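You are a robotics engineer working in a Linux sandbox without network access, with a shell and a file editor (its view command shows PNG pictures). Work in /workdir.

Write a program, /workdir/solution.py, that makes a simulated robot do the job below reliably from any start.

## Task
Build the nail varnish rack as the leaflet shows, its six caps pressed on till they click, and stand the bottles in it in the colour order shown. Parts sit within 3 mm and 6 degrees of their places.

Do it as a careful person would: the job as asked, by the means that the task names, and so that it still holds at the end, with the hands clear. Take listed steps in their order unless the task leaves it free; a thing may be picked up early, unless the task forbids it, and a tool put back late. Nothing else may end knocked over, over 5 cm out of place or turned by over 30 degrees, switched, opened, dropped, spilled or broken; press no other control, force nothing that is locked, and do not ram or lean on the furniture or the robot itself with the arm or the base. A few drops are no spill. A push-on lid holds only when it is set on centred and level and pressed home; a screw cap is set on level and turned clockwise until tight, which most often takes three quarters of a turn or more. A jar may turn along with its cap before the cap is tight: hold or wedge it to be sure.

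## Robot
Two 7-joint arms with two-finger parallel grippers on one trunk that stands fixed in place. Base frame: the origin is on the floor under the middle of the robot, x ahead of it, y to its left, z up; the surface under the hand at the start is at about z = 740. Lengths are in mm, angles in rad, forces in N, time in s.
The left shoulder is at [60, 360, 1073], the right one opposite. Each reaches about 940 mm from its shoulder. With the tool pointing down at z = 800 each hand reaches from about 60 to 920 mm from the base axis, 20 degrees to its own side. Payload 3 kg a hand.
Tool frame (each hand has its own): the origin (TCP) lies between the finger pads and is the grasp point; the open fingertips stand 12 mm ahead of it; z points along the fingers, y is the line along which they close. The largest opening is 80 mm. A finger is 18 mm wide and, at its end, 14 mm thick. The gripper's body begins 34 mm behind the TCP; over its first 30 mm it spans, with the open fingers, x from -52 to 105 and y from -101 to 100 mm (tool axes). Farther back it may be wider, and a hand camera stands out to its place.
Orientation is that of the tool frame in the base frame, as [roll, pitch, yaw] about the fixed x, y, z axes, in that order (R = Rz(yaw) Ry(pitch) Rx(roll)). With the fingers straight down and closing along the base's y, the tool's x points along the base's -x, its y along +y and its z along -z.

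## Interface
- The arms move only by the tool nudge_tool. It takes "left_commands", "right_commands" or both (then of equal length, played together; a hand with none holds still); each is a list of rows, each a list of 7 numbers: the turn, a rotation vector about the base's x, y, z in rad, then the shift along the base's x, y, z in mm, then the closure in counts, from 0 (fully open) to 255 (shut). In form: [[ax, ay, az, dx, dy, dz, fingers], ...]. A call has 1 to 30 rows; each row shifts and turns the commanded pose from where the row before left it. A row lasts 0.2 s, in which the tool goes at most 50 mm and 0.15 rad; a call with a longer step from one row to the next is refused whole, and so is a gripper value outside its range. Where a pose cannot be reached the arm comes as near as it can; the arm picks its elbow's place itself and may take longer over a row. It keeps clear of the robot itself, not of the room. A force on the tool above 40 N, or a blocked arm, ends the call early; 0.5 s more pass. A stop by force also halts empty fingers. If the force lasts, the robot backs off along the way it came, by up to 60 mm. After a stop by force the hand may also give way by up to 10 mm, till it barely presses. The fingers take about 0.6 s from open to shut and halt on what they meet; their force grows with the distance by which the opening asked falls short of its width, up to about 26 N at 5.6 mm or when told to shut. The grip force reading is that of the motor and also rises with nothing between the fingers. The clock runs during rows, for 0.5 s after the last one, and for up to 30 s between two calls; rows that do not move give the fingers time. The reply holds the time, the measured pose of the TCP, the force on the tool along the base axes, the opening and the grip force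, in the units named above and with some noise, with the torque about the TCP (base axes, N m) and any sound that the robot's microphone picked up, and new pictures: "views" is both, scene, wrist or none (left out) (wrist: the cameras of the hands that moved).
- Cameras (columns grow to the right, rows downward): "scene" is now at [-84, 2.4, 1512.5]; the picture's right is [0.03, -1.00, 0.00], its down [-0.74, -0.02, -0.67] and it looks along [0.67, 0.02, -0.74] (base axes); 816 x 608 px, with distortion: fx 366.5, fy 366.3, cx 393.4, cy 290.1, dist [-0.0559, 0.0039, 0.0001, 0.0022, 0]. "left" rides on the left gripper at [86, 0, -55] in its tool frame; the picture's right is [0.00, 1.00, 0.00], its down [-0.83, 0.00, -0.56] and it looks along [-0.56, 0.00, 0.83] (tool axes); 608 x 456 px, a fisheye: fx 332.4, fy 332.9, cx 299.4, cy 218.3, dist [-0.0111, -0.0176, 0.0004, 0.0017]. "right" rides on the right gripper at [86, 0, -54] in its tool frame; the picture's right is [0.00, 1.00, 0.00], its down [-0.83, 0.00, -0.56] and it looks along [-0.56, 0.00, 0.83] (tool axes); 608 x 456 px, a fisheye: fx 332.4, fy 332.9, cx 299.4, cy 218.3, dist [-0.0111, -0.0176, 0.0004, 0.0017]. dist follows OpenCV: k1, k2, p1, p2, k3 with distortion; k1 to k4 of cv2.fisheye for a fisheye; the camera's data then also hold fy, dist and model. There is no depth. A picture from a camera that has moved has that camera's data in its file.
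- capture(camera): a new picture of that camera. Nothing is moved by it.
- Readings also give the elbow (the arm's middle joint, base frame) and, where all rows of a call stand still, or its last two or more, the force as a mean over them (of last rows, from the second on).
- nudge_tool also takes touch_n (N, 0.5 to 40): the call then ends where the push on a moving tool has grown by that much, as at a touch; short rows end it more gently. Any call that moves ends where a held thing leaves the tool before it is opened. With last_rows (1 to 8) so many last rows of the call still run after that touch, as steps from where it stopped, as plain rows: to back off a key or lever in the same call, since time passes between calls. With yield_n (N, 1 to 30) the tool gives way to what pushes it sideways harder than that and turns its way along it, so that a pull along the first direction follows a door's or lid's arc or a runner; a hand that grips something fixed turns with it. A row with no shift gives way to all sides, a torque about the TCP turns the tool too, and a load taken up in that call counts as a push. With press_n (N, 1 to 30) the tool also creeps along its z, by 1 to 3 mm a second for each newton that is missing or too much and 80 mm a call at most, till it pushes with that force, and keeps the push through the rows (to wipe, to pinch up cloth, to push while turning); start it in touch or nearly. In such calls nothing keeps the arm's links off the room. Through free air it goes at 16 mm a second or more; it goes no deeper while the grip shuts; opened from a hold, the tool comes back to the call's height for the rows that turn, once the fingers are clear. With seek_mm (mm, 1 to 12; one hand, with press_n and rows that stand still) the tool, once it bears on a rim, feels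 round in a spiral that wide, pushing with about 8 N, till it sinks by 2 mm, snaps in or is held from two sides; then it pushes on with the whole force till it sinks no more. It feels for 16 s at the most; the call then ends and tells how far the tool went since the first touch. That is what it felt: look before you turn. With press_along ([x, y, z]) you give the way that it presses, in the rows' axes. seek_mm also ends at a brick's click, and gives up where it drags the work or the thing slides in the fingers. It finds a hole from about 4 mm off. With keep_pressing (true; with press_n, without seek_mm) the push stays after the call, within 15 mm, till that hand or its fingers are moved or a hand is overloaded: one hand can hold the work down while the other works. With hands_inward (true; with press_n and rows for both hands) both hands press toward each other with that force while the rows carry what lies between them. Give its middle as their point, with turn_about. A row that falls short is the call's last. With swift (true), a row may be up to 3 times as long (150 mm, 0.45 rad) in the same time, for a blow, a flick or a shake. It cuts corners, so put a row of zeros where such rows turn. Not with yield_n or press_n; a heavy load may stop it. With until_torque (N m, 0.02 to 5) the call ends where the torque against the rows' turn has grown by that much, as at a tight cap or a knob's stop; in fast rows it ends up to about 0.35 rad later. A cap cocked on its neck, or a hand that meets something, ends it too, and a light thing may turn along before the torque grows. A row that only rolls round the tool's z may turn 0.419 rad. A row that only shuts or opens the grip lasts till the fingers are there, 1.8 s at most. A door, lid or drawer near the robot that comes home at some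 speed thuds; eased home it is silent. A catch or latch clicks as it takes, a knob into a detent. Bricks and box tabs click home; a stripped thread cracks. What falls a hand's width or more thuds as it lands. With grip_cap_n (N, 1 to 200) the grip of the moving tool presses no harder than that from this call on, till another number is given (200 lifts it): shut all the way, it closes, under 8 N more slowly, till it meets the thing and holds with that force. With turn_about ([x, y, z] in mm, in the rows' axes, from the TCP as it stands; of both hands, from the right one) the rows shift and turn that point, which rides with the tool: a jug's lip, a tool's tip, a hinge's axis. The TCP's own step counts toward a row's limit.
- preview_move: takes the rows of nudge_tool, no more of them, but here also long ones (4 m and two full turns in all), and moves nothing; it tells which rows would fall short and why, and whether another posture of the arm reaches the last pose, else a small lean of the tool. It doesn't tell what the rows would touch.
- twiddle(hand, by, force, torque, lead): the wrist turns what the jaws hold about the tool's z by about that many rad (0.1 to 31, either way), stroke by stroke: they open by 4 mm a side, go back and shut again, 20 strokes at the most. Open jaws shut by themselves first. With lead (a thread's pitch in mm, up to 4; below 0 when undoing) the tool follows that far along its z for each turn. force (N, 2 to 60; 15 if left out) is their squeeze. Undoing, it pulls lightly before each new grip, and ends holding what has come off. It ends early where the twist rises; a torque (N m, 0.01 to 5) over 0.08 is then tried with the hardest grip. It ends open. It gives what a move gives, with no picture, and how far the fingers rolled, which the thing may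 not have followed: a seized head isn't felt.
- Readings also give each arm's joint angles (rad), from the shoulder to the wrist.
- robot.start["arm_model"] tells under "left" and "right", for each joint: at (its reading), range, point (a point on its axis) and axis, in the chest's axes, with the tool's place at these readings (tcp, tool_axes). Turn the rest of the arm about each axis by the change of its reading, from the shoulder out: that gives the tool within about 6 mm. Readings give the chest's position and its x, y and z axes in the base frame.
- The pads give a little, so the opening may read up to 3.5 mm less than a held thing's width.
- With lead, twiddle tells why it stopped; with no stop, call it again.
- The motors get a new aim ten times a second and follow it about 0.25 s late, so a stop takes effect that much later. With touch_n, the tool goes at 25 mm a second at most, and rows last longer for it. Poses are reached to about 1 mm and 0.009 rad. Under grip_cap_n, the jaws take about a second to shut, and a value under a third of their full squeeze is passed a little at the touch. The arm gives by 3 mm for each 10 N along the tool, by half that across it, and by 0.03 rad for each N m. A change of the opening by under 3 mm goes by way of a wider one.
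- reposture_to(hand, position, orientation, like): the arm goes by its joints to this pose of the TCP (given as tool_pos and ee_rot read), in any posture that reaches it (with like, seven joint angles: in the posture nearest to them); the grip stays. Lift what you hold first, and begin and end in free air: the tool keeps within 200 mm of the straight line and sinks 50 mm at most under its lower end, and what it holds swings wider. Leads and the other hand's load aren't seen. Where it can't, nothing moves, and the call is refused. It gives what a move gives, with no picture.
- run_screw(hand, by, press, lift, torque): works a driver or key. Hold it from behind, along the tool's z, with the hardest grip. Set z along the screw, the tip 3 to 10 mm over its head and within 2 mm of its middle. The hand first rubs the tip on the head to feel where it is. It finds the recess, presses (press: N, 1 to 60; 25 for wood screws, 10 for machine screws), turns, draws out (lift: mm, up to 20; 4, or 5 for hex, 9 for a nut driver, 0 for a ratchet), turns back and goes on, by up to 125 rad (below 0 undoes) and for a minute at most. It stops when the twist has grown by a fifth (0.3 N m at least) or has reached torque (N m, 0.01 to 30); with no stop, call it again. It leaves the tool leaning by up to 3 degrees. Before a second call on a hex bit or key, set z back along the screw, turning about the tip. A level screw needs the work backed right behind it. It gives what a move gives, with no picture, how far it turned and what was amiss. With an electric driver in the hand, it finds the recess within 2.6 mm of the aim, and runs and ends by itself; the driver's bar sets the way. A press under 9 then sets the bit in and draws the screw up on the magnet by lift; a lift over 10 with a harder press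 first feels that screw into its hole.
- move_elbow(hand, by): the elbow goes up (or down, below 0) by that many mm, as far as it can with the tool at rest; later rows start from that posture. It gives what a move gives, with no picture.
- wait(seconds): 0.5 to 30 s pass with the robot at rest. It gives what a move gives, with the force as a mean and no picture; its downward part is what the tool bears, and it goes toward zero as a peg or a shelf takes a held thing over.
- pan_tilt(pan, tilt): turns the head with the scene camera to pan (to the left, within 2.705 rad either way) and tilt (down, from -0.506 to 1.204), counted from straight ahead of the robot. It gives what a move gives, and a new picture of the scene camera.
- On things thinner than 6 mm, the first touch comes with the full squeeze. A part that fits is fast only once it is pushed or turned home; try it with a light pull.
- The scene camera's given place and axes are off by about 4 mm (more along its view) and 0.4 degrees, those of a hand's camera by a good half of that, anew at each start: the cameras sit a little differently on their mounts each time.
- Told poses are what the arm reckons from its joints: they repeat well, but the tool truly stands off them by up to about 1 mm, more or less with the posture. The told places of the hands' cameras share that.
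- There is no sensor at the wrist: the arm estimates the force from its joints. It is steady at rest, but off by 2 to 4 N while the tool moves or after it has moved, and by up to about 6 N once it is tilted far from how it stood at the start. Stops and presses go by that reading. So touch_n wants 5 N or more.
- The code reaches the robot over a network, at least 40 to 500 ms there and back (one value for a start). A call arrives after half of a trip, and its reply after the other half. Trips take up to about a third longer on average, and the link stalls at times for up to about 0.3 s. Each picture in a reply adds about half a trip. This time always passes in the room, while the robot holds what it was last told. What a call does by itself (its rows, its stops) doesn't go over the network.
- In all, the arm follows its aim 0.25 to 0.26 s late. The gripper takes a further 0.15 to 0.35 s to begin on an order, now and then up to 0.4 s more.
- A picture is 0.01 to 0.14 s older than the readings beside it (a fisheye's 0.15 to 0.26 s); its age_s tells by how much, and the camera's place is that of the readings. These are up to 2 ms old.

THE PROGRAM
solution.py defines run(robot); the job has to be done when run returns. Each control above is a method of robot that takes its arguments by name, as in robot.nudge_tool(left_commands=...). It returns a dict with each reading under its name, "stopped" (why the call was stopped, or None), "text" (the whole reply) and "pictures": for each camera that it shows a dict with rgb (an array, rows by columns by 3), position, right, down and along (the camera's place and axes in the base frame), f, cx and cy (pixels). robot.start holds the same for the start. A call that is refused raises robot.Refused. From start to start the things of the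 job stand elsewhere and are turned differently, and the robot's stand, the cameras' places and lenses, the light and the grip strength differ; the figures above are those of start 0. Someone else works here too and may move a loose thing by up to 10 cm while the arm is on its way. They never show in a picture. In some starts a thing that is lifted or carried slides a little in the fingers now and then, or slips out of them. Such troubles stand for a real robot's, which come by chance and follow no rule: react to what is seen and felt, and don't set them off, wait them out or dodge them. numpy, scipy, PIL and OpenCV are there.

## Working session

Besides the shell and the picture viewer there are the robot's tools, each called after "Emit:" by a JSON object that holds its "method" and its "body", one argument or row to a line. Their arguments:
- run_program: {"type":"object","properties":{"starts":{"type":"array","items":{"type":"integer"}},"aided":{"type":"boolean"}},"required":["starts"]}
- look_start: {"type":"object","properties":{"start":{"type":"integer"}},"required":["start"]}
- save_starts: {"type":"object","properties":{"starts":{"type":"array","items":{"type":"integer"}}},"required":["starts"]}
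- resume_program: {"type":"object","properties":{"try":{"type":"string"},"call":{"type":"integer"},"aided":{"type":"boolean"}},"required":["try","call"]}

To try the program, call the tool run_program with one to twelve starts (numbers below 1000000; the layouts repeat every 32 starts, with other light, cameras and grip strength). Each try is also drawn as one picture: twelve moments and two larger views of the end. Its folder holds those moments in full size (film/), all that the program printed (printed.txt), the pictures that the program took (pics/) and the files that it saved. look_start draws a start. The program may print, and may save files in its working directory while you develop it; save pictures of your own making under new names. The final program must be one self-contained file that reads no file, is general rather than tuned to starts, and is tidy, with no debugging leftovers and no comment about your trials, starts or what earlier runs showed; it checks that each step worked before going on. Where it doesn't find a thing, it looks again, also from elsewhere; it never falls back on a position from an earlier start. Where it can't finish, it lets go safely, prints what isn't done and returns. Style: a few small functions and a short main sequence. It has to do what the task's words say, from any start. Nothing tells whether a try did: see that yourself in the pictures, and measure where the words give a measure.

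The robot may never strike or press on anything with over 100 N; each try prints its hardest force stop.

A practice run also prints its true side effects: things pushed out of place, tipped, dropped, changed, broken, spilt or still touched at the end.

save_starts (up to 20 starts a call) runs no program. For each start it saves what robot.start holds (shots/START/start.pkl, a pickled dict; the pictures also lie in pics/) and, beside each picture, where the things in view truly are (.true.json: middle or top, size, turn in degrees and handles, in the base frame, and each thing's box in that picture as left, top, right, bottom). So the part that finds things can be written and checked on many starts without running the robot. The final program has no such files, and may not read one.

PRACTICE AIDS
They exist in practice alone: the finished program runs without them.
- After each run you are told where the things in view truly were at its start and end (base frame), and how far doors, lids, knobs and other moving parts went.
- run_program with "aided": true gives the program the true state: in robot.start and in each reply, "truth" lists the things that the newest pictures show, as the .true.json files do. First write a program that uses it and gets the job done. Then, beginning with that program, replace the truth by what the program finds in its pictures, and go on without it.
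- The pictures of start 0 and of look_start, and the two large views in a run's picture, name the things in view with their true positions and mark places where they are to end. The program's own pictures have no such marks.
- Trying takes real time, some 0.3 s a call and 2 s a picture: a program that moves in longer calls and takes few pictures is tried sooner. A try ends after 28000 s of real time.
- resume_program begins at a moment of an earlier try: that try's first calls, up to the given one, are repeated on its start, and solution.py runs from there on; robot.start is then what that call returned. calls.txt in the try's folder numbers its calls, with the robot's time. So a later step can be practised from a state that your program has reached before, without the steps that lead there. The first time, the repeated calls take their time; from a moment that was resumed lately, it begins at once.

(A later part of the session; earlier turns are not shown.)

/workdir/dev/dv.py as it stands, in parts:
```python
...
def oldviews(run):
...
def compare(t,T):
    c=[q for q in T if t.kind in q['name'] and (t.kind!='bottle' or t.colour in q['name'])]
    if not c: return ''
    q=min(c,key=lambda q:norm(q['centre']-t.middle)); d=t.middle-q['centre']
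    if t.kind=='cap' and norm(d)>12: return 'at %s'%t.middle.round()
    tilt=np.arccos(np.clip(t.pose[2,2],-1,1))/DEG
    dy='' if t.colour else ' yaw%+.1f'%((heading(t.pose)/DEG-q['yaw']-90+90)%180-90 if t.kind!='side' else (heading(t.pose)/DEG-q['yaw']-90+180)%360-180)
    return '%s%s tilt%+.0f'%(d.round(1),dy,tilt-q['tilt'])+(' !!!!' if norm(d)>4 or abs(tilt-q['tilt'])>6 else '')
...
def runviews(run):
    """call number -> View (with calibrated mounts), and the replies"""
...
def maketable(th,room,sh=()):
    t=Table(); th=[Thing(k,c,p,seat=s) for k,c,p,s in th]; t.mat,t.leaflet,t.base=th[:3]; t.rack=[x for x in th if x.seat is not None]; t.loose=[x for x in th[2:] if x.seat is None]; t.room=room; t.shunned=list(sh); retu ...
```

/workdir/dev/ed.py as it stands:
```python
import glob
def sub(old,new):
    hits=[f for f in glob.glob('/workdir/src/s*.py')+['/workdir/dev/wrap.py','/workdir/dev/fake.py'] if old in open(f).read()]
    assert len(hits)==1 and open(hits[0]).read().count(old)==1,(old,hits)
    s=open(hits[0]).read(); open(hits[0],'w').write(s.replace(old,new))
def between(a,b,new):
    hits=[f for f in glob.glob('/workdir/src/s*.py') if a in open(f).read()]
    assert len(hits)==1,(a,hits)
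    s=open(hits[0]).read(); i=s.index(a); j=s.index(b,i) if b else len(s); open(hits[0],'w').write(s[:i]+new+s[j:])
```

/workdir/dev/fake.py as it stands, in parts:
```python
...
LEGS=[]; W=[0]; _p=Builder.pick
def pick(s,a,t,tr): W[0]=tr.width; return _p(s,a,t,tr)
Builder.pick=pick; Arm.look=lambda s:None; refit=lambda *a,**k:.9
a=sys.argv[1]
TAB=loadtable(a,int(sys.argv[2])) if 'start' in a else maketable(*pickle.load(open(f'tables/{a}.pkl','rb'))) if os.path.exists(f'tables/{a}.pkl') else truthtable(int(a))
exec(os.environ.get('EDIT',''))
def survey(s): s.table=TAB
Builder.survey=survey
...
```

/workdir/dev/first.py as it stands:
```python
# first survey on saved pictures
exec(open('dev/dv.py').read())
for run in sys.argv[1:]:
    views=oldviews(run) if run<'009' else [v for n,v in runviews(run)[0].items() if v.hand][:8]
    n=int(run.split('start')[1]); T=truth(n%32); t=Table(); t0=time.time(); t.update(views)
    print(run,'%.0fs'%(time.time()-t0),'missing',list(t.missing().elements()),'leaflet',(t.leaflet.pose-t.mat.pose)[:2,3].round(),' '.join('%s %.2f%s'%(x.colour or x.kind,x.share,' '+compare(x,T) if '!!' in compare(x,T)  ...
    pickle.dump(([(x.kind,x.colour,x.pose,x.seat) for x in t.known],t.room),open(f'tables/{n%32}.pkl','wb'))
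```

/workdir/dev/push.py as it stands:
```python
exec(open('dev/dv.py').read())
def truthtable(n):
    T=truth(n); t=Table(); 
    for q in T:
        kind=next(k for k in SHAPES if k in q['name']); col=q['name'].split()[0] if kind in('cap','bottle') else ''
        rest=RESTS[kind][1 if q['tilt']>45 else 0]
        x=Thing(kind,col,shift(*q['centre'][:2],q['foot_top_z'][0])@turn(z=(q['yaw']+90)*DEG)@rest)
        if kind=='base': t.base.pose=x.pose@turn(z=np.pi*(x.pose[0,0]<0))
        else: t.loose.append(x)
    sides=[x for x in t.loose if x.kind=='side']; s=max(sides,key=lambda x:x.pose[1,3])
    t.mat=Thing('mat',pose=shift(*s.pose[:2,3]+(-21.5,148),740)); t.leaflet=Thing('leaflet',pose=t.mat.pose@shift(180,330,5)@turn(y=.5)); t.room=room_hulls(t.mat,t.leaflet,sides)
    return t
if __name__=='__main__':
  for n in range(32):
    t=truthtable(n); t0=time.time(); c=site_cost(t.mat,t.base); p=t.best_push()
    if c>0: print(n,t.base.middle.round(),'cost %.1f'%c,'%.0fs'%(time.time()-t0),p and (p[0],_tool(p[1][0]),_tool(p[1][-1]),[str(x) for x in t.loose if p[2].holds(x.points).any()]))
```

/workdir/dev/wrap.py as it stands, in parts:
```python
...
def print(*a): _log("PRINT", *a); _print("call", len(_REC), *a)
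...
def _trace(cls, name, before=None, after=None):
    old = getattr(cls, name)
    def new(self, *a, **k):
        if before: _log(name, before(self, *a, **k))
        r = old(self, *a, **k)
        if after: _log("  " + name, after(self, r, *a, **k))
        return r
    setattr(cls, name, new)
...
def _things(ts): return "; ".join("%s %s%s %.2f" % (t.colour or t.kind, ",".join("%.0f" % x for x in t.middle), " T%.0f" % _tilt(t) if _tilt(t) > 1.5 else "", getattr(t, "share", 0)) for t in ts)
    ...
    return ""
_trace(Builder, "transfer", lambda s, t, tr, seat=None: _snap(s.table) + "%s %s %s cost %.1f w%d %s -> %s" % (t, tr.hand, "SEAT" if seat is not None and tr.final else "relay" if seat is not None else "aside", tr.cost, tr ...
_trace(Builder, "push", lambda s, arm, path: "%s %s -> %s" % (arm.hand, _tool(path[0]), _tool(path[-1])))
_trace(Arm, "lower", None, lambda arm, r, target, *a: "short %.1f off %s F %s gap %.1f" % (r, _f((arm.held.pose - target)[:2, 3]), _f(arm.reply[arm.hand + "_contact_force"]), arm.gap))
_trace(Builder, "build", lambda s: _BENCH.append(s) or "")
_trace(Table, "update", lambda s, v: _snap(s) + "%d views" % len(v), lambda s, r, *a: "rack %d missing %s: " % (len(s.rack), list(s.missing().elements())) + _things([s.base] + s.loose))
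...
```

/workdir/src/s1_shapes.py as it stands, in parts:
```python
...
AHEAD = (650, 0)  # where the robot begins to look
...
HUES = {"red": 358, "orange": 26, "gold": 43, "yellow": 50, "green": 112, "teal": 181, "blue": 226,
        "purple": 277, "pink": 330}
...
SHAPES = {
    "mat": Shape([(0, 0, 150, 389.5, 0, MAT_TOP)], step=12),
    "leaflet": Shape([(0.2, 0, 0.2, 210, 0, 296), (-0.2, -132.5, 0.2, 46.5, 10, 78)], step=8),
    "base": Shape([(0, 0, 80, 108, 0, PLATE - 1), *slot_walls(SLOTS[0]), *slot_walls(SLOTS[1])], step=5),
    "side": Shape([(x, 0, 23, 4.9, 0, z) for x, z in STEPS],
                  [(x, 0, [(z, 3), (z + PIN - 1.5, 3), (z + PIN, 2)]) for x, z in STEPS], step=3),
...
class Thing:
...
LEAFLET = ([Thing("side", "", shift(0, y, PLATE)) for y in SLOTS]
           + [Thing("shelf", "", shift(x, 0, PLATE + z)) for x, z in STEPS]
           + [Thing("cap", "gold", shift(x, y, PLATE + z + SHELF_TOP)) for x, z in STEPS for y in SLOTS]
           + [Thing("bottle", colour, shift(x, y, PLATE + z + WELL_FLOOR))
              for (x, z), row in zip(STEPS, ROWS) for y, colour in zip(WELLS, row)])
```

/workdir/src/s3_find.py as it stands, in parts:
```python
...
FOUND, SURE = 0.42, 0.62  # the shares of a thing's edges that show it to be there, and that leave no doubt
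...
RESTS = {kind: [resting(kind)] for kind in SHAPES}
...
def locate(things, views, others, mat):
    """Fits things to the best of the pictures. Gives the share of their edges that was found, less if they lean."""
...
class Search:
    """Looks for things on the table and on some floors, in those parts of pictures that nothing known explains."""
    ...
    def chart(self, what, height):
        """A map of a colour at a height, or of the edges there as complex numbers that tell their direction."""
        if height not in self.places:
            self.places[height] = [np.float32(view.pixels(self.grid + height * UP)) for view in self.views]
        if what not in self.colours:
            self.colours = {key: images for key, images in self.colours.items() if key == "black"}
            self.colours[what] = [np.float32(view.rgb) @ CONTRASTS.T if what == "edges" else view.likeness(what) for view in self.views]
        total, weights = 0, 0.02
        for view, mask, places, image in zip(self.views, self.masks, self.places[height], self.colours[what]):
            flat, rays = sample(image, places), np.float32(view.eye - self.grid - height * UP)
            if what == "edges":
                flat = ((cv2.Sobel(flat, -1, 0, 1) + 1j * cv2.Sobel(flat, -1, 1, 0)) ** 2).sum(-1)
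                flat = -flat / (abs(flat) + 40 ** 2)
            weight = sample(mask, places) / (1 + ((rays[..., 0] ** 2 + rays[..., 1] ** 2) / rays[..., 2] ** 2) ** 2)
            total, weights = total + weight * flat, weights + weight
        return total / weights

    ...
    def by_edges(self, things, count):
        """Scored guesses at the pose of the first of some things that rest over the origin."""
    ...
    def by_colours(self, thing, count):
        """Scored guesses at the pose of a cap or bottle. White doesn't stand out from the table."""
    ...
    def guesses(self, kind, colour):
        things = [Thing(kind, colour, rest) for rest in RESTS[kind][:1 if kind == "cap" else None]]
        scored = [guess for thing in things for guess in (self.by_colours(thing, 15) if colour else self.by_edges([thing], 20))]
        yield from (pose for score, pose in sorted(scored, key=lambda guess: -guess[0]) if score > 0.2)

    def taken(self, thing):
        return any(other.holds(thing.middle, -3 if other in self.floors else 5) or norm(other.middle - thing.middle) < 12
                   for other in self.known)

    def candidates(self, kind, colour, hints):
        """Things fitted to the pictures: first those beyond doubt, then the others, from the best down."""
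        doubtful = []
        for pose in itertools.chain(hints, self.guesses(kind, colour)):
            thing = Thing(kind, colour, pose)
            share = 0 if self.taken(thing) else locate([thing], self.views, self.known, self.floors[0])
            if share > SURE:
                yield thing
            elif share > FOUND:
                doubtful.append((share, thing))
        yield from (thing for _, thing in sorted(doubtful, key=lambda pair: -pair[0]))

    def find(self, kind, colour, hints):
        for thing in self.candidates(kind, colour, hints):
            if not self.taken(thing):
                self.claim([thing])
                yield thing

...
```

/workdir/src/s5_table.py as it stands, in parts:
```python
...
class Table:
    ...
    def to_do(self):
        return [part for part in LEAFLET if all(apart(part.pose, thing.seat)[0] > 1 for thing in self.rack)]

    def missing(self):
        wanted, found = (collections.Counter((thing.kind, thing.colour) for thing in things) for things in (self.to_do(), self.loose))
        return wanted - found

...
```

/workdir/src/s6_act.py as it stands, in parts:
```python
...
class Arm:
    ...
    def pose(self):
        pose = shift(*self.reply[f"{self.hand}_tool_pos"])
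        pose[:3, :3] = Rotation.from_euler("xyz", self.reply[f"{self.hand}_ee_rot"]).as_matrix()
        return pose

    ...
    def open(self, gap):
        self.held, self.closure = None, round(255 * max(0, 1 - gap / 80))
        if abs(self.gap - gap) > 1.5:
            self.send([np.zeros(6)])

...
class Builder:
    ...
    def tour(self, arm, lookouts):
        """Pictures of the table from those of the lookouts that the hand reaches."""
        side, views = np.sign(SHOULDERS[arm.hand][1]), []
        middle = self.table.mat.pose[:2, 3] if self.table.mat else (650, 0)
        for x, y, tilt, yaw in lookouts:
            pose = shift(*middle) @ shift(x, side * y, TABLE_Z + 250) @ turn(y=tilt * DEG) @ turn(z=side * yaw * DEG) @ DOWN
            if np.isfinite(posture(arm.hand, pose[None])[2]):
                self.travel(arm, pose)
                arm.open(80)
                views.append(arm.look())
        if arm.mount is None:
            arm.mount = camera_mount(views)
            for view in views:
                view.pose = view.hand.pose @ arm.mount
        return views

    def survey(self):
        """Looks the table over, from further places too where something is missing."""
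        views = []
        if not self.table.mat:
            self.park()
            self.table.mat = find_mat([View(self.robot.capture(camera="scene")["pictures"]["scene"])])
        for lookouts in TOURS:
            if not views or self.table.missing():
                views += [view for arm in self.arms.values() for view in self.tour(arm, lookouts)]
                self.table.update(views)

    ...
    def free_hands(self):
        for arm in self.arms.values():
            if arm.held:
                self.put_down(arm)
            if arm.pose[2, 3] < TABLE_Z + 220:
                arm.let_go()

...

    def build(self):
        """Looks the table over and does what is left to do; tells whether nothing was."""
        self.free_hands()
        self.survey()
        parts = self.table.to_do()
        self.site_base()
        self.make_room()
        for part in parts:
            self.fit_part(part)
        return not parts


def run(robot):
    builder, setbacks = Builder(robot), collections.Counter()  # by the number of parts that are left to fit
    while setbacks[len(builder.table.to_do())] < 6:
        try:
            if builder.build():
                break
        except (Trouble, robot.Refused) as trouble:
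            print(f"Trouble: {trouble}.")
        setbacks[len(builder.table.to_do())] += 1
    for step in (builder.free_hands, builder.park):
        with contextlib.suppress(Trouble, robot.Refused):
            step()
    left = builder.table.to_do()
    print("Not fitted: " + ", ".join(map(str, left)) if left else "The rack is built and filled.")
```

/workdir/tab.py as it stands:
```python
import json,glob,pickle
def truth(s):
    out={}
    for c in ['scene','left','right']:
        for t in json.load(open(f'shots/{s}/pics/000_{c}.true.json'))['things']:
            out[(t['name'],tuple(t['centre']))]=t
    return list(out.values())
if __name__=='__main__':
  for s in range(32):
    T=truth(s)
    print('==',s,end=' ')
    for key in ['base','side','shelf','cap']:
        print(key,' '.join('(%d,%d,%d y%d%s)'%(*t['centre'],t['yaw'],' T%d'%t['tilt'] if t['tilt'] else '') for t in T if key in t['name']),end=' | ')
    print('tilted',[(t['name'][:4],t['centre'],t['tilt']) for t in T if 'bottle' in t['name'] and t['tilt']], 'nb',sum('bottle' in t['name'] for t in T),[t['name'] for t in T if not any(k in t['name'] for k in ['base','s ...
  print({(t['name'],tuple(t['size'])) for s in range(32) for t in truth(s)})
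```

```bash
cd /workdir && (python3 dev/first.py 008_start33 008_start38 008_start40 008_start42 008_start45 008_start50 008_start55 008_start57 > /tmp/f1.txt 2>&1 & python3 dev/first.py 011_start84 011_start85 011_start64 011_start73 011_start87 011_start88 009_start75 011_start72 > /tmp/f2.txt 2>&1; wait); cat /tmp/f1.txt /tmp/f2.txt | sed -E 's/ (red|orange|yellow|green|teal|blue|purple|pink|white|shelf) 0\.[6-9][0-9]//g; s/gold/g/g'
```

```text
008_start33 68s missing [] leaflet [172. 325.] leaflet 0.57 base 0.53 side 0.58 red 0.57 orange 0.58 [1.6 6.1 5.3] tilt+4 !!!! purple 0.58 white 0.57 g 0.63 g 0.63 g 0.66 g 0.61 g 0.58 g 0.46 side 0.53 [-95.8 168.8 -51.4] yaw+76.6 tilt+95 !!!!
008_start38 63s missing [] leaflet [178. 323.] leaflet 0.55 base 0.62 shelf 0.54 side 0.62 side 0.59 yellow 0.58 g 0.62 g 0.59 g 0.58 g 0.57 g 0.54 g 0.47 [ 3.5  2.1 -3.8] tilt-16 !!!!
008_start40 74s missing [] leaflet [185. 317.] leaflet 0.60 base 0.57 side 0.57 side 0.56 purple 0.53 g 0.59 g 0.58 g 0.53 g 0.52 g 0.53 g 0.46
008_start42 52s missing [] leaflet [181. 271.] leaflet 0.66 base 0.68 side 0.63 side 0.58 purple 0.58 g 0.65 g 0.72 g 0.71 g 0.59 g 0.57 g 0.57 [ 0.6 -2.6 -0.2] tilt-74 !!!!
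008_start45 55s missing [] leaflet [169. 349.] leaflet 0.56 base 0.61 side 0.55 side 0.53 pink 0.57 white 0.59 g 0.63 g 0.63 g 0.72 g 0.72 g 0.73 g 0.57
008_start50 68s missing [] leaflet [174. 379.] leaflet 0.64 base 0.66 side 0.63 side 0.61 g 0.76 g 0.73 g 0.70 g 0.57 g 0.53 g 0.51
008_start55 89s missing [] leaflet [186. 358.] leaflet 0.59 base 0.50 shelf 0.58 side 0.57 side 0.56 red 0.52 green 0.51 purple 0.54 pink 0.55 [-2.8 -3.  -0.6] tilt+0 !!!! white 0.53 g 0.57 g 0.55 g 0.55 g 0.56 g 0.54 g 0.49
008_start57 49s missing [] leaflet [173. 330.] leaflet 0.56 base 0.54 side 0.47 [-58.6 774.2  -4.3] yaw-1.2 tilt+19 !!!! side 0.42 [-120.8   18.8  -47.3] yaw+89.1 tilt+85 !!!! g 0.65 g 0.60 g 0.59 g 0.58 g 0.57 g 0.45
011_start84 50s missing [] leaflet [181. 305.] leaflet 0.65 base 0.60 side 0.62 side 0.62 g 0.64 g 0.65 g 0.68 g 0.72 g 0.61 g 0.57
011_start85 85s missing [] leaflet [184. 329.] leaflet 0.69 base 0.61 white 0.46 [-398.8  876.5   -0.1] tilt+0 !!!! g 0.64 g 0.64 g 0.78 g 0.61 g 0.56 g 0.53 side 0.65 side 0.53 [-39.  173.3 -51.1] yaw+95.2 tilt+84 !!!!
011_start64 71s missing [] leaflet [183. 340.] leaflet 0.70 base 0.64 side 0.61 side 0.60 g 0.77 g 0.71 g 0.55 g 0.55 g 0.53 g 0.47
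011_start73 56s missing [] leaflet [178. 330.] leaflet 0.75 base 0.69 side 0.62 side 0.67 g 0.72 g 0.73 g 0.68 g 0.82 g 0.62 g 0.59
011_start87 46s missing [] leaflet [185. 356.] leaflet 0.69 base 0.71 side 0.64 side 0.63 g 0.66 g 0.73 g 0.81 g 0.68 g 0.65 g 0.59
011_start88 55s missing [] leaflet [169. 340.] leaflet 0.60 base 0.59 side 0.62 side 0.56 g 0.63 g 0.68 g 0.77 g 0.62 g 0.59 g 0.58
Traceback (most recent call last):
  File "/workdir/dev/first.py", line 4, in <module>
    views=oldviews(run) if run<'009' else [v for n,v in runviews(run)[0].items() if v.hand][:8]
                                                        ~~~~~~~~^^^^^
  File "<string>", line 40, in runviews
FileNotFoundError: [Errno 2] No such file or directory: '/workdir/runs/009_start75/rec.pkl'
```

```bash
cd /workdir && cat > dev/ranks.py <<'E'
# rank of the true things among the guesses: [EDIT=...] ranks.py KINDS
exec(open('dev/dv.py').read())
exec(os.environ.get('EDIT',''))
RUNS=['008_start%d'%n for n in (33,38,40,42,45,50,55,57)]+['011_start%d'%n for n in (84,85,64,73,87,88)]
for run in RUNS[int(os.environ.get('O',0))::int(os.environ.get('S',1))]:
    views=oldviews(run) if run<'009' else [v for n,v in runviews(run)[0].items() if v.hand][:8]
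    n=int(run.split('start')[1])%32; T=truth(n); t=maketable(*pickle.load(open(f'tables/{n}.pkl','rb')))
    out=[]
    for kind in sys.argv[1:]:
        known=[t.mat,t.leaflet,t.base]+[x for x in t.loose if SHAPES[x.kind].radius>SHAPES[kind].radius and '!!' not in compare(x,T)]
        s=Search(views,known,[t.mat],*t.mat.pose[:2,3]+np.array([(-440,-660),(370,660)]))
        for col in sorted({x.colour for x in LEAFLET if x.kind==kind}):
            sc=sorted([g for r in RESTS[kind][:1 if kind=='cap' else None] for g in (s.by_colours(Thing(kind,col,r),15) if col else s.by_edges([Thing(kind,'',r)],20))],key=lambda g:-g[0])
            M=np.array([Thing(kind,col,p).middle for _,p in sc]); Q=[q for q in T if kind in q['name'] and col in q['name']]
            far=[g[0] for g,m in zip(sc,M) if all(norm(m-q['centre'])>60 for q in Q)]
            for q in Q:
                i=np.flatnonzero(norm(M-q['centre'],axis=1)<12); out.append('%s#%d %.2f'%((col or kind)[:3],i[0],sc[i[0]][0]) if len(i) else (col or kind)+' NONE')
            if kind!='cap' and col in ('','white'): out.append('(false %.2f)'%max(far))
    print(run[-2:],*out)
E
cat > /tmp/p.sh <<'E'
O=0 S=2 python3 "$@" > /tmp/o0.txt 2>&1 & O=1 S=2 python3 "$@" > /tmp/o1.txt 2>&1; wait; cat /tmp/o0.txt /tmp/o1.txt
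E
time bash /tmp/p.sh dev/ranks.py side shelf; sed -i 's/total, weights = 0, 0.02/total, weights = 0, 0.4/' src/s3_find.py; bash /tmp/p.sh dev/ranks.py side shelf
```

```text
33 side NONE sid#19 0.41 (false 0.46) she#1 0.58 she#0 0.69 she#2 0.57 (false 0.36)
40 sid#13 0.42 sid#10 0.42 (false 0.47) she#1 0.66 she#2 0.64 she#0 0.68 (false 0.33)
45 sid#14 0.41 sid#18 0.41 (false 0.48) she#2 0.64 she#0 0.72 she#1 0.71 (false 0.31)
55 sid#6 0.43 sid#8 0.43 (false 0.44) she#2 0.60 she#0 0.70 she#1 0.69 (false 0.32)
Traceback (most recent call last):
  File "/workdir/dev/ranks.py", line 18, in <module>
    if kind!='cap' and col in ('','white'): out.append('(false %.2f)'%max(far))
                                                                      ~~~^^^^^
ValueError: max() iterable argument is empty
38 sid#0 0.46 sid#12 0.42 (false 0.46) she#1 0.68 she#2 0.58 she#0 0.68 (false 0.29)
Traceback (most recent call last):
  File "/workdir/dev/ranks.py", line 18, in <module>
    if kind!='cap' and col in ('','white'): out.append('(false %.2f)'%max(far))
                                                                      ~~~^^^^^
ValueError: max() iterable argument is empty
33 sid#4 0.33 sid#3 0.34 (false 0.35) she#2 0.47 she#0 0.60 she#1 0.49 (false 0.30)
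40 sid#1 0.35 sid#0 0.35 (false 0.31) she#2 0.54 she#1 0.56 she#0 0.58 (false 0.29)
Traceback (most recent call last):
  File "/workdir/dev/ranks.py", line 18, in <module>
    if kind!='cap' and col in ('','white'): out.append('(false %.2f)'%max(far))
                                                                      ~~~^^^^^
ValueError: max() iterable argument is empty
38 sid#0 0.38 sid#1 0.35 (false 0.30) she#1 0.54 she#2 0.50 she#0 0.59 (false 0.25)
Traceback (most recent call last):
  File "/workdir/dev/ranks.py", line 18, in <module>
    if kind!='cap' and col in ('','white'): out.append('(false %.2f)'%max(far))
                                                                      ~~~^^^^^
ValueError: max() iterable argument is empty
real	0m42.269s
user	0m57.021s
sys	0m1.712s
```

```bash
cd /workdir && sed -i "s/%max(far))/%max(far+[0]))/" dev/ranks.py && sed -i 's/total, weights = 0, 0.4/total, weights = 0, 0.7/' src/s3_find.py; bash /tmp/p.sh dev/ranks.py side shelf bottle cap | sed -E 's/ (red|ora|yel|gre|tea|blu|pur|pin)#0 0\.[3-9][0-9]//g'
```

```text
33 sid#2 0.29 sid#0 0.30 (false 0.30) she#2 0.41 she#0 0.55 she#1 0.44 (false 0.26) tea#1 0.30 whi#7 0.28 (false 0.31) gol#3 0.59
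40 sid#1 0.31 sid#0 0.31 (false 0.27) she#2 0.47 she#1 0.51 she#0 0.53 (false 0.26) whi#1 0.34 (false 0.37) gol#0 0.72
45 sid#1 0.30 sid#0 0.30 (false 0.28) she#2 0.48 she#1 0.49 she#0 0.55 (false 0.00) ora#1 0.53 whi#2 0.37 (false 0.41) gol#1 0.61
55 sid#1 0.31 sid#0 0.32 (false 0.28) she#2 0.45 she#0 0.55 she#1 0.53 (false 0.25) whi#5 0.30 (false 0.35) gol#2 0.62
84 sid#1 0.30 sid#0 0.31 (false 0.24) she#2 0.46 she#0 0.54 she#1 0.53 (false 0.00) ora#1 0.31 whi#27 0.18 (false 0.32) gol#4 0.62
64 sid#0 0.31 sid#1 0.30 (false 0.26) she#2 0.42 she#1 0.51 she#0 0.54 (false 0.27) whi#10 0.29 (false 0.35) gol#4 0.56
87 sid#1 0.31 sid#0 0.32 (false 0.25) she#2 0.44 she#0 0.55 she#1 0.55 (false 0.25) whi#5 0.31 (false 0.37) gol#2 0.62
38 sid#0 0.33 sid#1 0.31 (false 0.26) she#1 0.47 she#2 0.45 she#0 0.53 (false 0.23) whi#0 0.34 (false 0.31) gol#2 0.60
42 sid#0 0.31 sid#1 0.31 (false 0.26) she#2 0.44 she#1 0.49 she#0 0.53 (false 0.00) gre#1 0.48 whi#0 0.37 (false 0.33) gol#4 0.54
50 sid#0 0.32 sid#1 0.32 (false 0.28) she#2 0.48 she#0 0.54 she#1 0.54 (false 0.00) whi#4 0.35 (false 0.40) yel#4 0.29 gol#2 0.57
57 sid#1 0.30 sid#0 0.30 (false 0.25) she#2 0.47 she#1 0.55 she#0 0.55 (false 0.25) pin#2 0.31 whi#15 0.25 (false 0.41) gol#5 0.51
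85 sid#1 0.30 sid#0 0.30 (false 0.25) she#2 0.50 she#0 0.56 she#1 0.55 (false 0.00) blu#1 0.40 whi#2 0.33 (false 0.34) gol#4 0.55
73 sid#1 0.33 sid#0 0.34 (false 0.28) she#2 0.49 she#1 0.51 she#0 0.56 (false 0.26) whi#8 0.27 (false 0.31) gol#3 0.53
88 sid#0 0.31 sid#1 0.31 (false 0.25) she#2 0.47 she#0 0.55 she#1 0.54 (false 0.26) whi#18 0.24 (false 0.31) gol#0 0.72
```

```bash
cd /workdir && cat > /tmp/e.py <<'E'
exec(open('dev/ed.py').read())
between('    def candidates(','    def find(self','''    def candidates(self, kind, colour, hints):
        """Things fitted to the pictures. The worse one fits, the more other guesses are tried before it is believed."""
        shares = {}
        for tried, pose in enumerate(itertools.chain(hints, self.guesses(kind, colour), [None] * 40)):
            thing = Thing(kind, colour, pose)
            if pose is not None and not self.taken(thing):
                shares[thing] = locate([thing], self.views, self.known, self.floors[0])
            for thing in sorted(shares, key=shares.get, reverse=True):
                if shares[thing] > FOUND + (SURE - FOUND) * 0.9 ** tried:
                    del shares[thing]
                    yield thing

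''')
sub('if score > 0.2)','if score > 0.12)')
sub('total, weights = 0, 0.7\n','total, weights = 0, 0.7  # what few pictures show counts for less\n')
E
python3 /tmp/e.py; sed -i 's/^for run in sys.argv\[1:\]:/for run in (sys.argv[1:] or ["008_start%d"%n for n in (33,38,40,42,45,50,55,57)]+["011_start%d"%n for n in (84,85,64,73,87,88)])[int(os.environ.get("O",0))::int(os.environ.get("S",1))]:/' dev/first.py; cp /tmp/p.sh dev/p.sh; bash dev/p.sh dev/first.py | sed -E 's/ (red|orange|yellow|green|teal|blue|purple|pink|white|shelf) 0\.[6-9][0-9]//g; s/gold/g/g; s/leaflet[^b]*//'
```

```text
008_start33 53s missing [] base 0.53 side 0.58 side 0.56 red 0.56 orange 0.48 purple 0.59 white 0.57 g 0.61 g 0.63 g 0.58 g 0.66 g 0.63 g 0.46
008_start40 46s missing [] base 0.57 side 0.57 side 0.56 purple 0.53 g 0.59 g 0.58 g 0.53 g 0.52 g 0.53 g 0.46
008_start45 34s missing [] base 0.61 side 0.55 side 0.53 pink 0.57 white 0.59 g 0.63 g 0.63 g 0.57 g 0.57 g 0.72 g 0.72
008_start55 79s missing [] base 0.50 shelf 0.58 side 0.57 side 0.56 red 0.52 yellow 0.59 green 0.51 purple 0.55 pink 0.55 [-2.8 -3.  -0.6] tilt+0 !!!! white 0.53 g 0.57 g 0.55 g 0.55 g 0.56 g 0.54 g 0.49
011_start84 52s missing [] base 0.60 side 0.62 side 0.62 g 0.64 g 0.65 g 0.61 g 0.72 g 0.57 g 0.68
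011_start64 66s missing [] base 0.64 side 0.60 side 0.64 g 0.77 g 0.71 g 0.55 g 0.55 g 0.53 g 0.47
011_start87 31s missing [] base 0.71 side 0.64 side 0.63 g 0.66 g 0.59 g 0.58 g 0.73 g 0.81 g 0.63
008_start38 47s missing [] base 0.62 shelf 0.54 side 0.62 side 0.59 yellow 0.58 g 0.58 g 0.57 g 0.59 g 0.62 g 0.54 g 0.47 [ 3.5  2.1 -3.8] tilt-16 !!!!
008_start42 33s missing [] base 0.68 side 0.63 side 0.58 purple 0.58 g 0.65 g 0.71 g 0.59 g 0.72 g 0.57 [ 0.6 -2.6 -0.2] tilt-74 !!!! g 0.57
008_start50 44s missing [] base 0.66 side 0.63 side 0.63 g 0.73 g 0.76 g 0.70 g 0.57 g 0.53 g 0.51
008_start57 39s missing [] base 0.54 side 0.61 side 0.57 g 0.65 g 0.59 g 0.57 g 0.60 g 0.58 g 0.45
011_start85 66s missing [] base 0.61 side 0.65 side 0.58 g 0.64 g 0.61 g 0.64 g 0.56 g 0.78 g 0.35
011_start73 44s missing [] base 0.69 side 0.62 side 0.67 g 0.73 g 0.62 g 0.59 g 0.68 g 0.72 g 0.82
011_start88 40s missing [] base 0.59 side 0.62 side 0.59 g 0.62 g 0.63 g 0.59 g 0.58 g 0.68 g 0.77
```

```bash
cd /workdir && cat > /tmp/e.py <<'E'
exec(open('dev/ed.py').read())
sub('''        shares = {}
''','''        shares, least = {}, FOUND - 0.08 * (colour in HUES)
''')
sub('shares[thing] > FOUND + (SURE - FOUND) * 0.9 ** tried','shares[thing] > least + (SURE - least) * 0.9 ** tried')
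sub('''    def survey(self):
        """Looks the table over, from further places too where something is missing."""''','''    def survey(self, thorough=False):
        """Looks the table over, from further places too if asked to or where something is missing."""''')
sub('if not views or self.table.missing():','if not views or thorough or self.table.missing():')
sub('''    def build(self):''','''    def build(self, thorough):''')
sub('''        self.free_hands()
        self.survey()''','''        self.free_hands()
        self.survey(thorough)''')
sub('''    while setbacks[len(builder.table.to_do())] < 6:
        try:
            if builder.build():''','''    while (count := setbacks[len(builder.table.to_do())]) < 6:
        try:
            if builder.build(thorough=count > 1):''')
sub('self.table.mat else (650, 0)','self.table.mat else AHEAD')
sub('_trace(Builder, "build", lambda s: ','_trace(Builder, "build", lambda s, **k: ')
sub('def survey(s): s.table=TAB','def survey(s,*a): s.table=TAB')
E
python3 /tmp/e.py; cat >> dev/fake.py <<'E'
pickle.dump(LEGS,open(f'/tmp/legs_{a}.pkl','wb'))
E
time (echo 0 23 21 24 1 6 8 10 13 18 25 20 9 | tr ' ' '\n' | xargs -P2 -I{} sh -c 'python3 dev/fake.py {} > /tmp/k{}.txt 2>&1'); for n in 0 23 21 24 1 6 8 10 13 18 25 20 9; do echo "== $n"; grep -v "SEAT cost [345]" /tmp/k$n.txt | sed -E 's/transfer //; s/\.[0-9]([] ])/\1/g' | cut -c1-150 | head -14; done
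```

```text
== 0
ake_room()
    ~~~~~~~~~~~~~~^^
  File "/workdir/src/s6_act.py", line 336, in make_room
    self.transfer(*way)
    ~~~~~~~~~~~~~^^^^^^
  File "/workdir/dev/wrap.py", line 36, in new
    r = old(self, *a, **k)
  File "/workdir/src/s6_act.py", line 269, in transfer
    if not self.pick(arm, thing, transfer):
           ~~~~~~~~~^^^^^^^^^^^^^^^^^^^^^^
  File "/workdir/dev/fake.py", line 20, in pick
    def pick(s,a,t,tr): W[0]=tr.width; return _p(s,a,t,tr)
                                              ~~^^^^^^^^^^
  File "/workdir/src/s6_act.py", line 220, in pick
== 23
ake_room()
    ~~~~~~~~~~~~~~^^
  File "/workdir/src/s6_act.py", line 336, in make_room
    self.transfer(*way)
    ~~~~~~~~~~~~~^^^^^^
  File "/workdir/dev/wrap.py", line 36, in new
    r = old(self, *a, **k)
  File "/workdir/src/s6_act.py", line 269, in transfer
    if not self.pick(arm, thing, transfer):
           ~~~~~~~~~^^^^^^^^^^^^^^^^^^^^^^
  File "/workdir/dev/fake.py", line 20, in pick
    def pick(s,a,t,tr): W[0]=tr.width; return _p(s,a,t,tr)
                                              ~~^^^^^^^^^^
  File "/workdir/src/s6_act.py", line 220, in pick
== 21
ake_room()
    ~~~~~~~~~~~~~~^^
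  File "/workdir/src/s6_act.py", line 336, in make_room
    self.transfer(*way)
    ~~~~~~~~~~~~~^^^^^^
  File "/workdir/dev/wrap.py", line 36, in new
    r = old(self, *a, **k)
  File "/workdir/src/s6_act.py", line 269, in transfer
    if not self.pick(arm, thing, transfer):
           ~~~~~~~~~^^^^^^^^^^^^^^^^^^^^^^
  File "/workdir/dev/fake.py", line 20, in pick
    def pick(s,a,t,tr): W[0]=tr.width; return _p(s,a,t,tr)
                                              ~~^^^^^^^^^^
  File "/workdir/src/s6_act.py", line 220, in pick
== 24
ite_base()
    ~~~~~~~~~~~~~~^^
  File "/workdir/src/s6_act.py", line 329, in site_base
    self.transfer(*way)
    ~~~~~~~~~~~~~^^^^^^
  File "/workdir/dev/wrap.py", line 36, in new
    r = old(self, *a, **k)
  File "/workdir/src/s6_act.py", line 269, in transfer
    if not self.pick(arm, thing, transfer):
           ~~~~~~~~~^^^^^^^^^^^^^^^^^^^^^^
  File "/workdir/dev/fake.py", line 20, in pick
    def pick(s,a,t,tr): W[0]=tr.width; return _p(s,a,t,tr)
                                              ~~^^^^^^^^^^
  File "/workdir/src/s6_act.py", line 220, in pick
== 1
~~~~^^^^^^
  File "/workdir/src/s6_act.py", line 347, in fit_part
    self.transfer(*way, part.pose)
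    ~~~~~~~~~~~~~^^^^^^^^^^^^^^^^^
  File "/workdir/dev/wrap.py", line 36, in new
    r = old(self, *a, **k)
  File "/workdir/src/s6_act.py", line 269, in transfer
    if not self.pick(arm, thing, transfer):
           ~~~~~~~~~^^^^^^^^^^^^^^^^^^^^^^
  File "/workdir/dev/fake.py", line 20, in pick
    def pick(s,a,t,tr): W[0]=tr.width; return _p(s,a,t,tr)
                                              ~~^^^^^^^^^^
  File "/workdir/src/s6_act.py", line 220, in pick
    self.examine(arm, thing)
== 6
~~~~^^^^^^
  File "/workdir/src/s6_act.py", line 347, in fit_part
    self.transfer(*way, part.pose)
    ~~~~~~~~~~~~~^^^^^^^^^^^^^^^^^
  File "/workdir/dev/wrap.py", line 36, in new
    r = old(self, *a, **k)
  File "/workdir/src/s6_act.py", line 269, in transfer
    if not self.pick(arm, thing, transfer):
           ~~~~~~~~~^^^^^^^^^^^^^^^^^^^^^^
  File "/workdir/dev/fake.py", line 20, in pick
    def pick(s,a,t,tr): W[0]=tr.width; return _p(s,a,t,tr)
                                              ~~^^^^^^^^^^
  File "/workdir/src/s6_act.py", line 220, in pick
    self.examine(arm, thing)
== 8
~~~~^^^^^^
  File "/workdir/src/s6_act.py", line 347, in fit_part
    self.transfer(*way, part.pose)
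    ~~~~~~~~~~~~~^^^^^^^^^^^^^^^^^
  File "/workdir/dev/wrap.py", line 36, in new
    r = old(self, *a, **k)
  File "/workdir/src/s6_act.py", line 269, in transfer
    if not self.pick(arm, thing, transfer):
           ~~~~~~~~~^^^^^^^^^^^^^^^^^^^^^^
  File "/workdir/dev/fake.py", line 20, in pick
    def pick(s,a,t,tr): W[0]=tr.width; return _p(s,a,t,tr)
                                              ~~^^^^^^^^^^
  File "/workdir/src/s6_act.py", line 220, in pick
    self.examine(arm, thing)
== 10
ake_room()
    ~~~~~~~~~~~~~~^^
  File "/workdir/src/s6_act.py", line 336, in make_room
    self.transfer(*way)
    ~~~~~~~~~~~~~^^^^^^
  File "/workdir/dev/wrap.py", line 36, in new
    r = old(self, *a, **k)
  File "/workdir/src/s6_act.py", line 269, in transfer
    if not self.pick(arm, thing, transfer):
           ~~~~~~~~~^^^^^^^^^^^^^^^^^^^^^^
  File "/workdir/dev/fake.py", line 20, in pick
    def pick(s,a,t,tr): W[0]=tr.width; return _p(s,a,t,tr)
                                              ~~^^^^^^^^^^
  File "/workdir/src/s6_act.py", line 220, in pick
== 13
ake_room()
    ~~~~~~~~~~~~~~^^
  File "/workdir/src/s6_act.py", line 336, in make_room
    self.transfer(*way)
    ~~~~~~~~~~~~~^^^^^^
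  File "/workdir/dev/wrap.py", line 36, in new
    r = old(self, *a, **k)
  File "/workdir/src/s6_act.py", line 269, in transfer
    if not self.pick(arm, thing, transfer):
           ~~~~~~~~~^^^^^^^^^^^^^^^^^^^^^^
  File "/workdir/dev/fake.py", line 20, in pick
    def pick(s,a,t,tr): W[0]=tr.width; return _p(s,a,t,tr)
                                              ~~^^^^^^^^^^
  File "/workdir/src/s6_act.py", line 220, in pick
== 18
~~~~^^^^^^
  File "/workdir/src/s6_act.py", line 347, in fit_part
    self.transfer(*way, part.pose)
    ~~~~~~~~~~~~~^^^^^^^^^^^^^^^^^
  File "/workdir/dev/wrap.py", line 36, in new
    r = old(self, *a, **k)
  File "/workdir/src/s6_act.py", line 269, in transfer
    if not self.pick(arm, thing, transfer):
           ~~~~~~~~~^^^^^^^^^^^^^^^^^^^^^^
  File "/workdir/dev/fake.py", line 20, in pick
    def pick(s,a,t,tr): W[0]=tr.width; return _p(s,a,t,tr)
                                              ~~^^^^^^^^^^
  File "/workdir/src/s6_act.py", line 220, in pick
    self.examine(arm, thing)
== 25
ite_base()
    ~~~~~~~~~~~~~~^^
  File "/workdir/src/s6_act.py", line 329, in site_base
    self.transfer(*way)
    ~~~~~~~~~~~~~^^^^^^
  File "/workdir/dev/wrap.py", line 36, in new
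    r = old(self, *a, **k)
  File "/workdir/src/s6_act.py", line 269, in transfer
    if not self.pick(arm, thing, transfer):
           ~~~~~~~~~^^^^^^^^^^^^^^^^^^^^^^
  File "/workdir/dev/fake.py", line 20, in pick
    def pick(s,a,t,tr): W[0]=tr.width; return _p(s,a,t,tr)
                                              ~~^^^^^^^^^^
  File "/workdir/src/s6_act.py", line 220, in pick
== 20
ake_room()
    ~~~~~~~~~~~~~~^^
  File "/workdir/src/s6_act.py", line 336, in make_room
    self.transfer(*way)
    ~~~~~~~~~~~~~^^^^^^
  File "/workdir/dev/wrap.py", line 36, in new
    r = old(self, *a, **k)
  File "/workdir/src/s6_act.py", line 269, in transfer
    if not self.pick(arm, thing, transfer):
           ~~~~~~~~~^^^^^^^^^^^^^^^^^^^^^^
  File "/workdir/dev/fake.py", line 20, in pick
    def pick(s,a,t,tr): W[0]=tr.width; return _p(s,a,t,tr)
                                              ~~^^^^^^^^^^
  File "/workdir/src/s6_act.py", line 220, in pick
== 9
ake_room()
    ~~~~~~~~~~~~~~^^
  File "/workdir/src/s6_act.py", line 336, in make_room
    self.transfer(*way)
    ~~~~~~~~~~~~~^^^^^^
  File "/workdir/dev/wrap.py", line 36, in new
    r = old(self, *a, **k)
  File "/workdir/src/s6_act.py", line 269, in transfer
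    if not self.pick(arm, thing, transfer):
           ~~~~~~~~~^^^^^^^^^^^^^^^^^^^^^^
  File "/workdir/dev/fake.py", line 20, in pick
    def pick(s,a,t,tr): W[0]=tr.width; return _p(s,a,t,tr)
                                              ~~^^^^^^^^^^
  File "/workdir/src/s6_act.py", line 220, in pick
real	0m34.155s
user	1m0.920s
sys	0m5.508s
```

```bash
cd /workdir && sed -i 's/Arm.look=lambda s:None;/Arm.look=lambda s:None; unsink=lambda t:None;/' dev/fake.py; cat > dev/fakes.sh <<'E'
echo "$@" | tr ' ' '\n' | xargs -P2 -I{} sh -c 'python3 dev/fake.py {} > /tmp/k{}.txt 2>&1'
for n in "$@"; do echo "== $n: $(grep -c transfer /tmp/k$n.txt) transfers; $(tail -1 /tmp/k$n.txt | cut -c1-100)"; grep -E "cost (1[0-9]|[2-9][0-9])|push|PRINT Tr" /tmp/k$n.txt | sed -E 's/transfer //; s/\.[0-9]([] ])/\1/g' | cut -c1-130 | head -${H:-5}; done
E
time bash dev/fakes.sh 0 23 21 24 1 6 8 10 13 18 25 20 9
```

```text
== 0: 5 transfers; 301 transfer teal bottle right SEAT cost 10.5 w18 [474.6 -17.6 760.5] tilt -45 yaw -45 -> [686.6 70.
285 teal bottle right relay cost 13 w18 [434 -60 754] tilt -0 yaw -21 -> [470 -13 754] tilt 0 yaw 135
301 teal bottle right SEAT cost 10 w18 [474 -17 760] tilt -45 yaw -45 -> [686 70 876] tilt 45 yaw 60 724.600000000008
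== 23: 11 transfers; 399 transfer pink bottle right SEAT cost 9.8 w18 [437.0 -105.1 760.5] tilt -45 yaw 90 -> [737.1 -79.
182 gold cap left relay cost 13 w16 [244 -69 761] tilt 2 yaw 180 -> [410 140 760] tilt -15 yaw 0
217 red bottle right relay cost 19 w30 [865 -179 760] tilt -15 yaw -175 -> [441 44 761] tilt -15 yaw -135
239 red bottle left SEAT cost 10 w18 [474 77 760] tilt -45 yaw 45 -> [645 -21 848] tilt 45 yaw -120
296 green bottle right relay cost 13 w30 [466 -116 756] tilt 15 yaw 175 -> [441 44 756] tilt 15 yaw 45
383 pink bottle right relay cost 14 w30 [870 -241 755] tilt 15 yaw -1 -> [437 -151 756] tilt 15 yaw 90
== 21: 7 transfers; 378 transfer white bottle right SEAT cost 9.7 w18 [494.6 -147.6 760.5] tilt -45 yaw -45 -> [777.8 10
357 white bottle right relay cost 19 w30 [912 -168 759] tilt -40 yaw -179 -> [459 -112 760] tilt -40 yaw 135
== 24: 7 transfers; 387 transfer white bottle right SEAT cost 4.9 w18 [881.2 -123.2 796.6] tilt 20 yaw 15 -> [740.4 86.5
51 push left [772 38 777] tilt 15 yaw -3 -> [622 46 777] tilt 15 yaw -3
== 1: 8 transfers; 308 transfer teal bottle right SEAT cost 4.3 w18 [900.4 -399.1 797.6] tilt 20 yaw 0 -> [649.4 -85.6 
208 gold cap left relay cost 10 w16 [743 326 758] tilt 28 yaw -91 -> [495 130 756] tilt -42 yaw -0
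== 6: 1 transfers; 0 transfer side right SEAT cost 4.2 w10 [720.9 -174.0 825.4] tilt 20 yaw 0 -> [639.1 119.2 833.8] ti
== 8: 9 transfers; 377 transfer purple bottle left SEAT cost 9.8 w18 [611.9 110.0 766.5] tilt -45 yaw 0 -> [448.2 -46.6
0 push right [571 -115 760] tilt 0 yaw -8 -> [481 -103 754] tilt 0 yaw -8
236 yellow bottle right relay cost 17 w30 [477 -299 756] tilt -15 yaw 1 -> [611 -44 762] tilt -15 yaw 135
254 yellow bottle right relay cost 13 w18 [644 -77 766] tilt -45 yaw -45 -> [629 -64 808] tilt 45 yaw 120
361 purple bottle right relay cost 14 w30 [866 -311 757] tilt 15 yaw -8 -> [565 110 762] tilt 15 yaw 0
== 10: 5 transfers; 287 transfer blue bottle right SEAT cost 5.3 w18 [881.9 -106.8 797.8] tilt 30 yaw 15 -> [688.6 -23.1
200 red bottle right SEAT cost 10 w17 [891 -46 813] tilt 40 yaw 30 -> [638 70 859] tilt 40 yaw 30
== 13: 11 transfers; 401 transfer white bottle right SEAT cost 9.6 w18 [474.6 -147.6 760.5] tilt -45 yaw -45 -> [731.1 73
242 yellow bottle right relay cost 14 w30 [590 -317 756] tilt -15 yaw 92 -> [421 -184 756] tilt -15 yaw 135
259 yellow bottle right SEAT cost 10 w18 [454 -217 760] tilt -45 yaw -45 -> [645 72 848] tilt 45 yaw 120
277 green bottle right relay cost 17 w30 [854 -77 760] tilt -30 yaw -179 -> [419 -182 760] tilt -30 yaw 135
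295 green bottle right SEAT cost 10 w18 [454 -217 760] tilt -45 yaw -45 -> [683 170 875] tilt 45 yaw 30
386 white bottle right relay cost 12 w18 [422 -39 754] tilt 0 yaw -0 -> [470 -143 754] tilt 0 yaw 135
== 18: 13 transfers; 378 transfer pink bottle right SEAT cost 10.5 w18 [444.6 -247.6 760.5] tilt -45 yaw -45 -> [619.3 -2
179 red bottle right relay cost 18 w18 [676 -558 761] tilt -20 yaw -87 -> [361 5 762] tilt -20 yaw 135
202 red bottle right SEAT cost 10 w18 [359 7 760] tilt -45 yaw 135 -> [541 -92 846] tilt 44 yaw 128
269 teal bottle right relay cost 15 w30 [468 -403 756] tilt -0 yaw -3 -> [391 -24 756] tilt 0 yaw -45
286 teal bottle right SEAT cost 11 w18 [359 7 760] tilt -45 yaw 135 -> [602 -66 873] tilt 44 yaw 128
324 purple bottle right relay cost 14 w18 [435 -339 754] tilt -0 yaw 2 -> [363 -23 754] tilt 0 yaw 45
== 25: 11 transfers; 422 transfer purple bottle left SEAT cost 9.8 w18 [453.6 147.6 760.5] tilt -45 yaw 45 -> [631.2 50.0
33 push left [796 11 777] tilt 15 yaw -3 -> [607 20 777] tilt 15 yaw -3
295 yellow bottle right relay cost 16 w30 [857 -308 756] tilt -15 yaw -177 -> [430 124 756] tilt -15 yaw -135
313 yellow bottle left SEAT cost 11 w17 [472 166 761] tilt -50 yaw 45 -> [713 -54 860] tilt 40 yaw 27
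354 teal bottle right relay cost 14 w18 [438 -350 754] tilt 0 yaw -177 -> [396 -150 754] tilt 0 yaw 90
370 teal bottle right SEAT cost 10 w18 [396 -145 760] tilt -45 yaw 90 -> [676 -8 876] tilt 45 yaw 117
== 20: 9 transfers; 313 transfer green bottle left SEAT cost 9.6 w18 [595.6 187.6 766.5] tilt -45 yaw 45 -> [685.3 -23.6
0 white bottle right aside cost 12 w17 [938 -166 814] tilt 40 yaw 15 -> [394 -81 814] tilt 40 yaw 165
293 green bottle right relay cost 15 w30 [850 -374 756] tilt 0 yaw -0 -> [563 155 762] tilt 0 yaw 45
== 9: 7 transfers; 371 transfer purple bottle right SEAT cost 5.4 w18 [899.7 -215.7 796.4] tilt 30 yaw 15 -> [735.0 173
real	3m18.380s
user	6m6.795s
sys	0m21.100s
```

```bash
cd /workdir && for n in 0 23 21 24 1 6 8 10 13 18 25 20 9; do echo -n "$n: "; grep -E "^(Trouble|Not|The)" /tmp/k$n.txt | sort | uniq -c | tr '\n' ' ' | cut -c1-150; done; grep "gold" /tmp/k23.txt | cut -c1-150; cat > /tmp/a.py <<'E'
exec(open('dev/dv.py').read())
for n in (0,23,21,24,1,6,8,10,13,18,25,20,9):
    t=maketable(*pickle.load(open(f'tables/{n}.pkl','rb'))); print(n,_things([x for x in t.loose if x.kind=='cap']).replace(' 0.00','').replace('gold',''))
E
python3 /tmp/a.py
```

```text
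0:       1 The rack is built and filled. 
23:       1 The rack is built and filled. 
21:       1 The rack is built and filled. 
24:       1 The rack is built and filled. 
1:       1 The rack is built and filled. 
6:       1 Not fitted: gold cap, red bottle, orange bottle, yellow bottle, green bottle, teal bottle, blue bottle, purple bottle, pink bottle, white bott
8:       1 The rack is built and filled. 
10:       1 The rack is built and filled. 
13:       1 The rack is built and filled. 
18:       1 The rack is built and filled. 
25:       1 The rack is built and filled. 
20:       1 The rack is built and filled. 
9:       1 The rack is built and filled. 
0 transfer gold cap right aside cost 5.0 w16 [836.4 -34.7 755.6] tilt 20 yaw 30 -> [444.2 28.4 755.9] tilt 20 yaw 30
149 transfer gold cap left SEAT cost 5.1 w16 [775.6 219.2 761.3] tilt 20 yaw 60 -> [684.9 -162.7 838.3] tilt 20 yaw -0
182 transfer gold cap left relay cost 13.8 w16 [244.7 -69.5 761.7] tilt 2 yaw 180 -> [410.4 140.0 760.5] tilt -15 yaw 0
200 transfer gold cap left SEAT cost 8.8 w16 [417.0 140.0 756.3] tilt -50 yaw -0 -> [728.3 -156.8 867.3] tilt 40 yaw -45
0  714,573,746;  657,542,746;  799,206,752;  651,260,752;  795,163,753;  475,137,746
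23  779,258,752;  777,222,752;  547,75,752;  738,350,746;  839,-33,747;  244,-69,749 T73
21  836,259,752;  582,419,752;  740,480,747;  816,324,752;  894,133,745;  562,106,745 T5
24  591,232,752;  619,155,752;  407,264,746;  619,75,752;  746,497,747;  602,501,747
1  707,268,753;  687,392,748;  688,228,753;  743,322,750 T88;  780,330,748;  738,58,753
6  696,510,747;  642,284,752;  813,377,754 T3;  816,454,748;  814,217,753 T4;  830,272,746 T11
8  552,278,752;  853,-80,748;  807,-113,754 T2;  403,142,747;  608,94,751;  503,116,747
10  608,157,754;  827,49,750 T2;  803,287,754;  746,492,746;  730,418,748 T12;  823,412,749 T3
13  813,215,752 T3;  690,573,746;  563,189,752;  672,257,752;  573,573,747;  913,124,747
18  731,327,746;  718,386,746;  780,343,746;  589,349,746;  787,112,753;  489,234,747
25  535,378,753;  731,401,752 T5;  729,276,752;  743,464,746;  806,426,747;  691,233,752
20  798,210,753;  560,171,753;  592,251,752;  756,322,746 T2;  797,-24,752;  564,209,753
9  811,165,753;  835,213,747;  828,115,750 T12;  776,592,747;  566,339,752;  871,118,747
```

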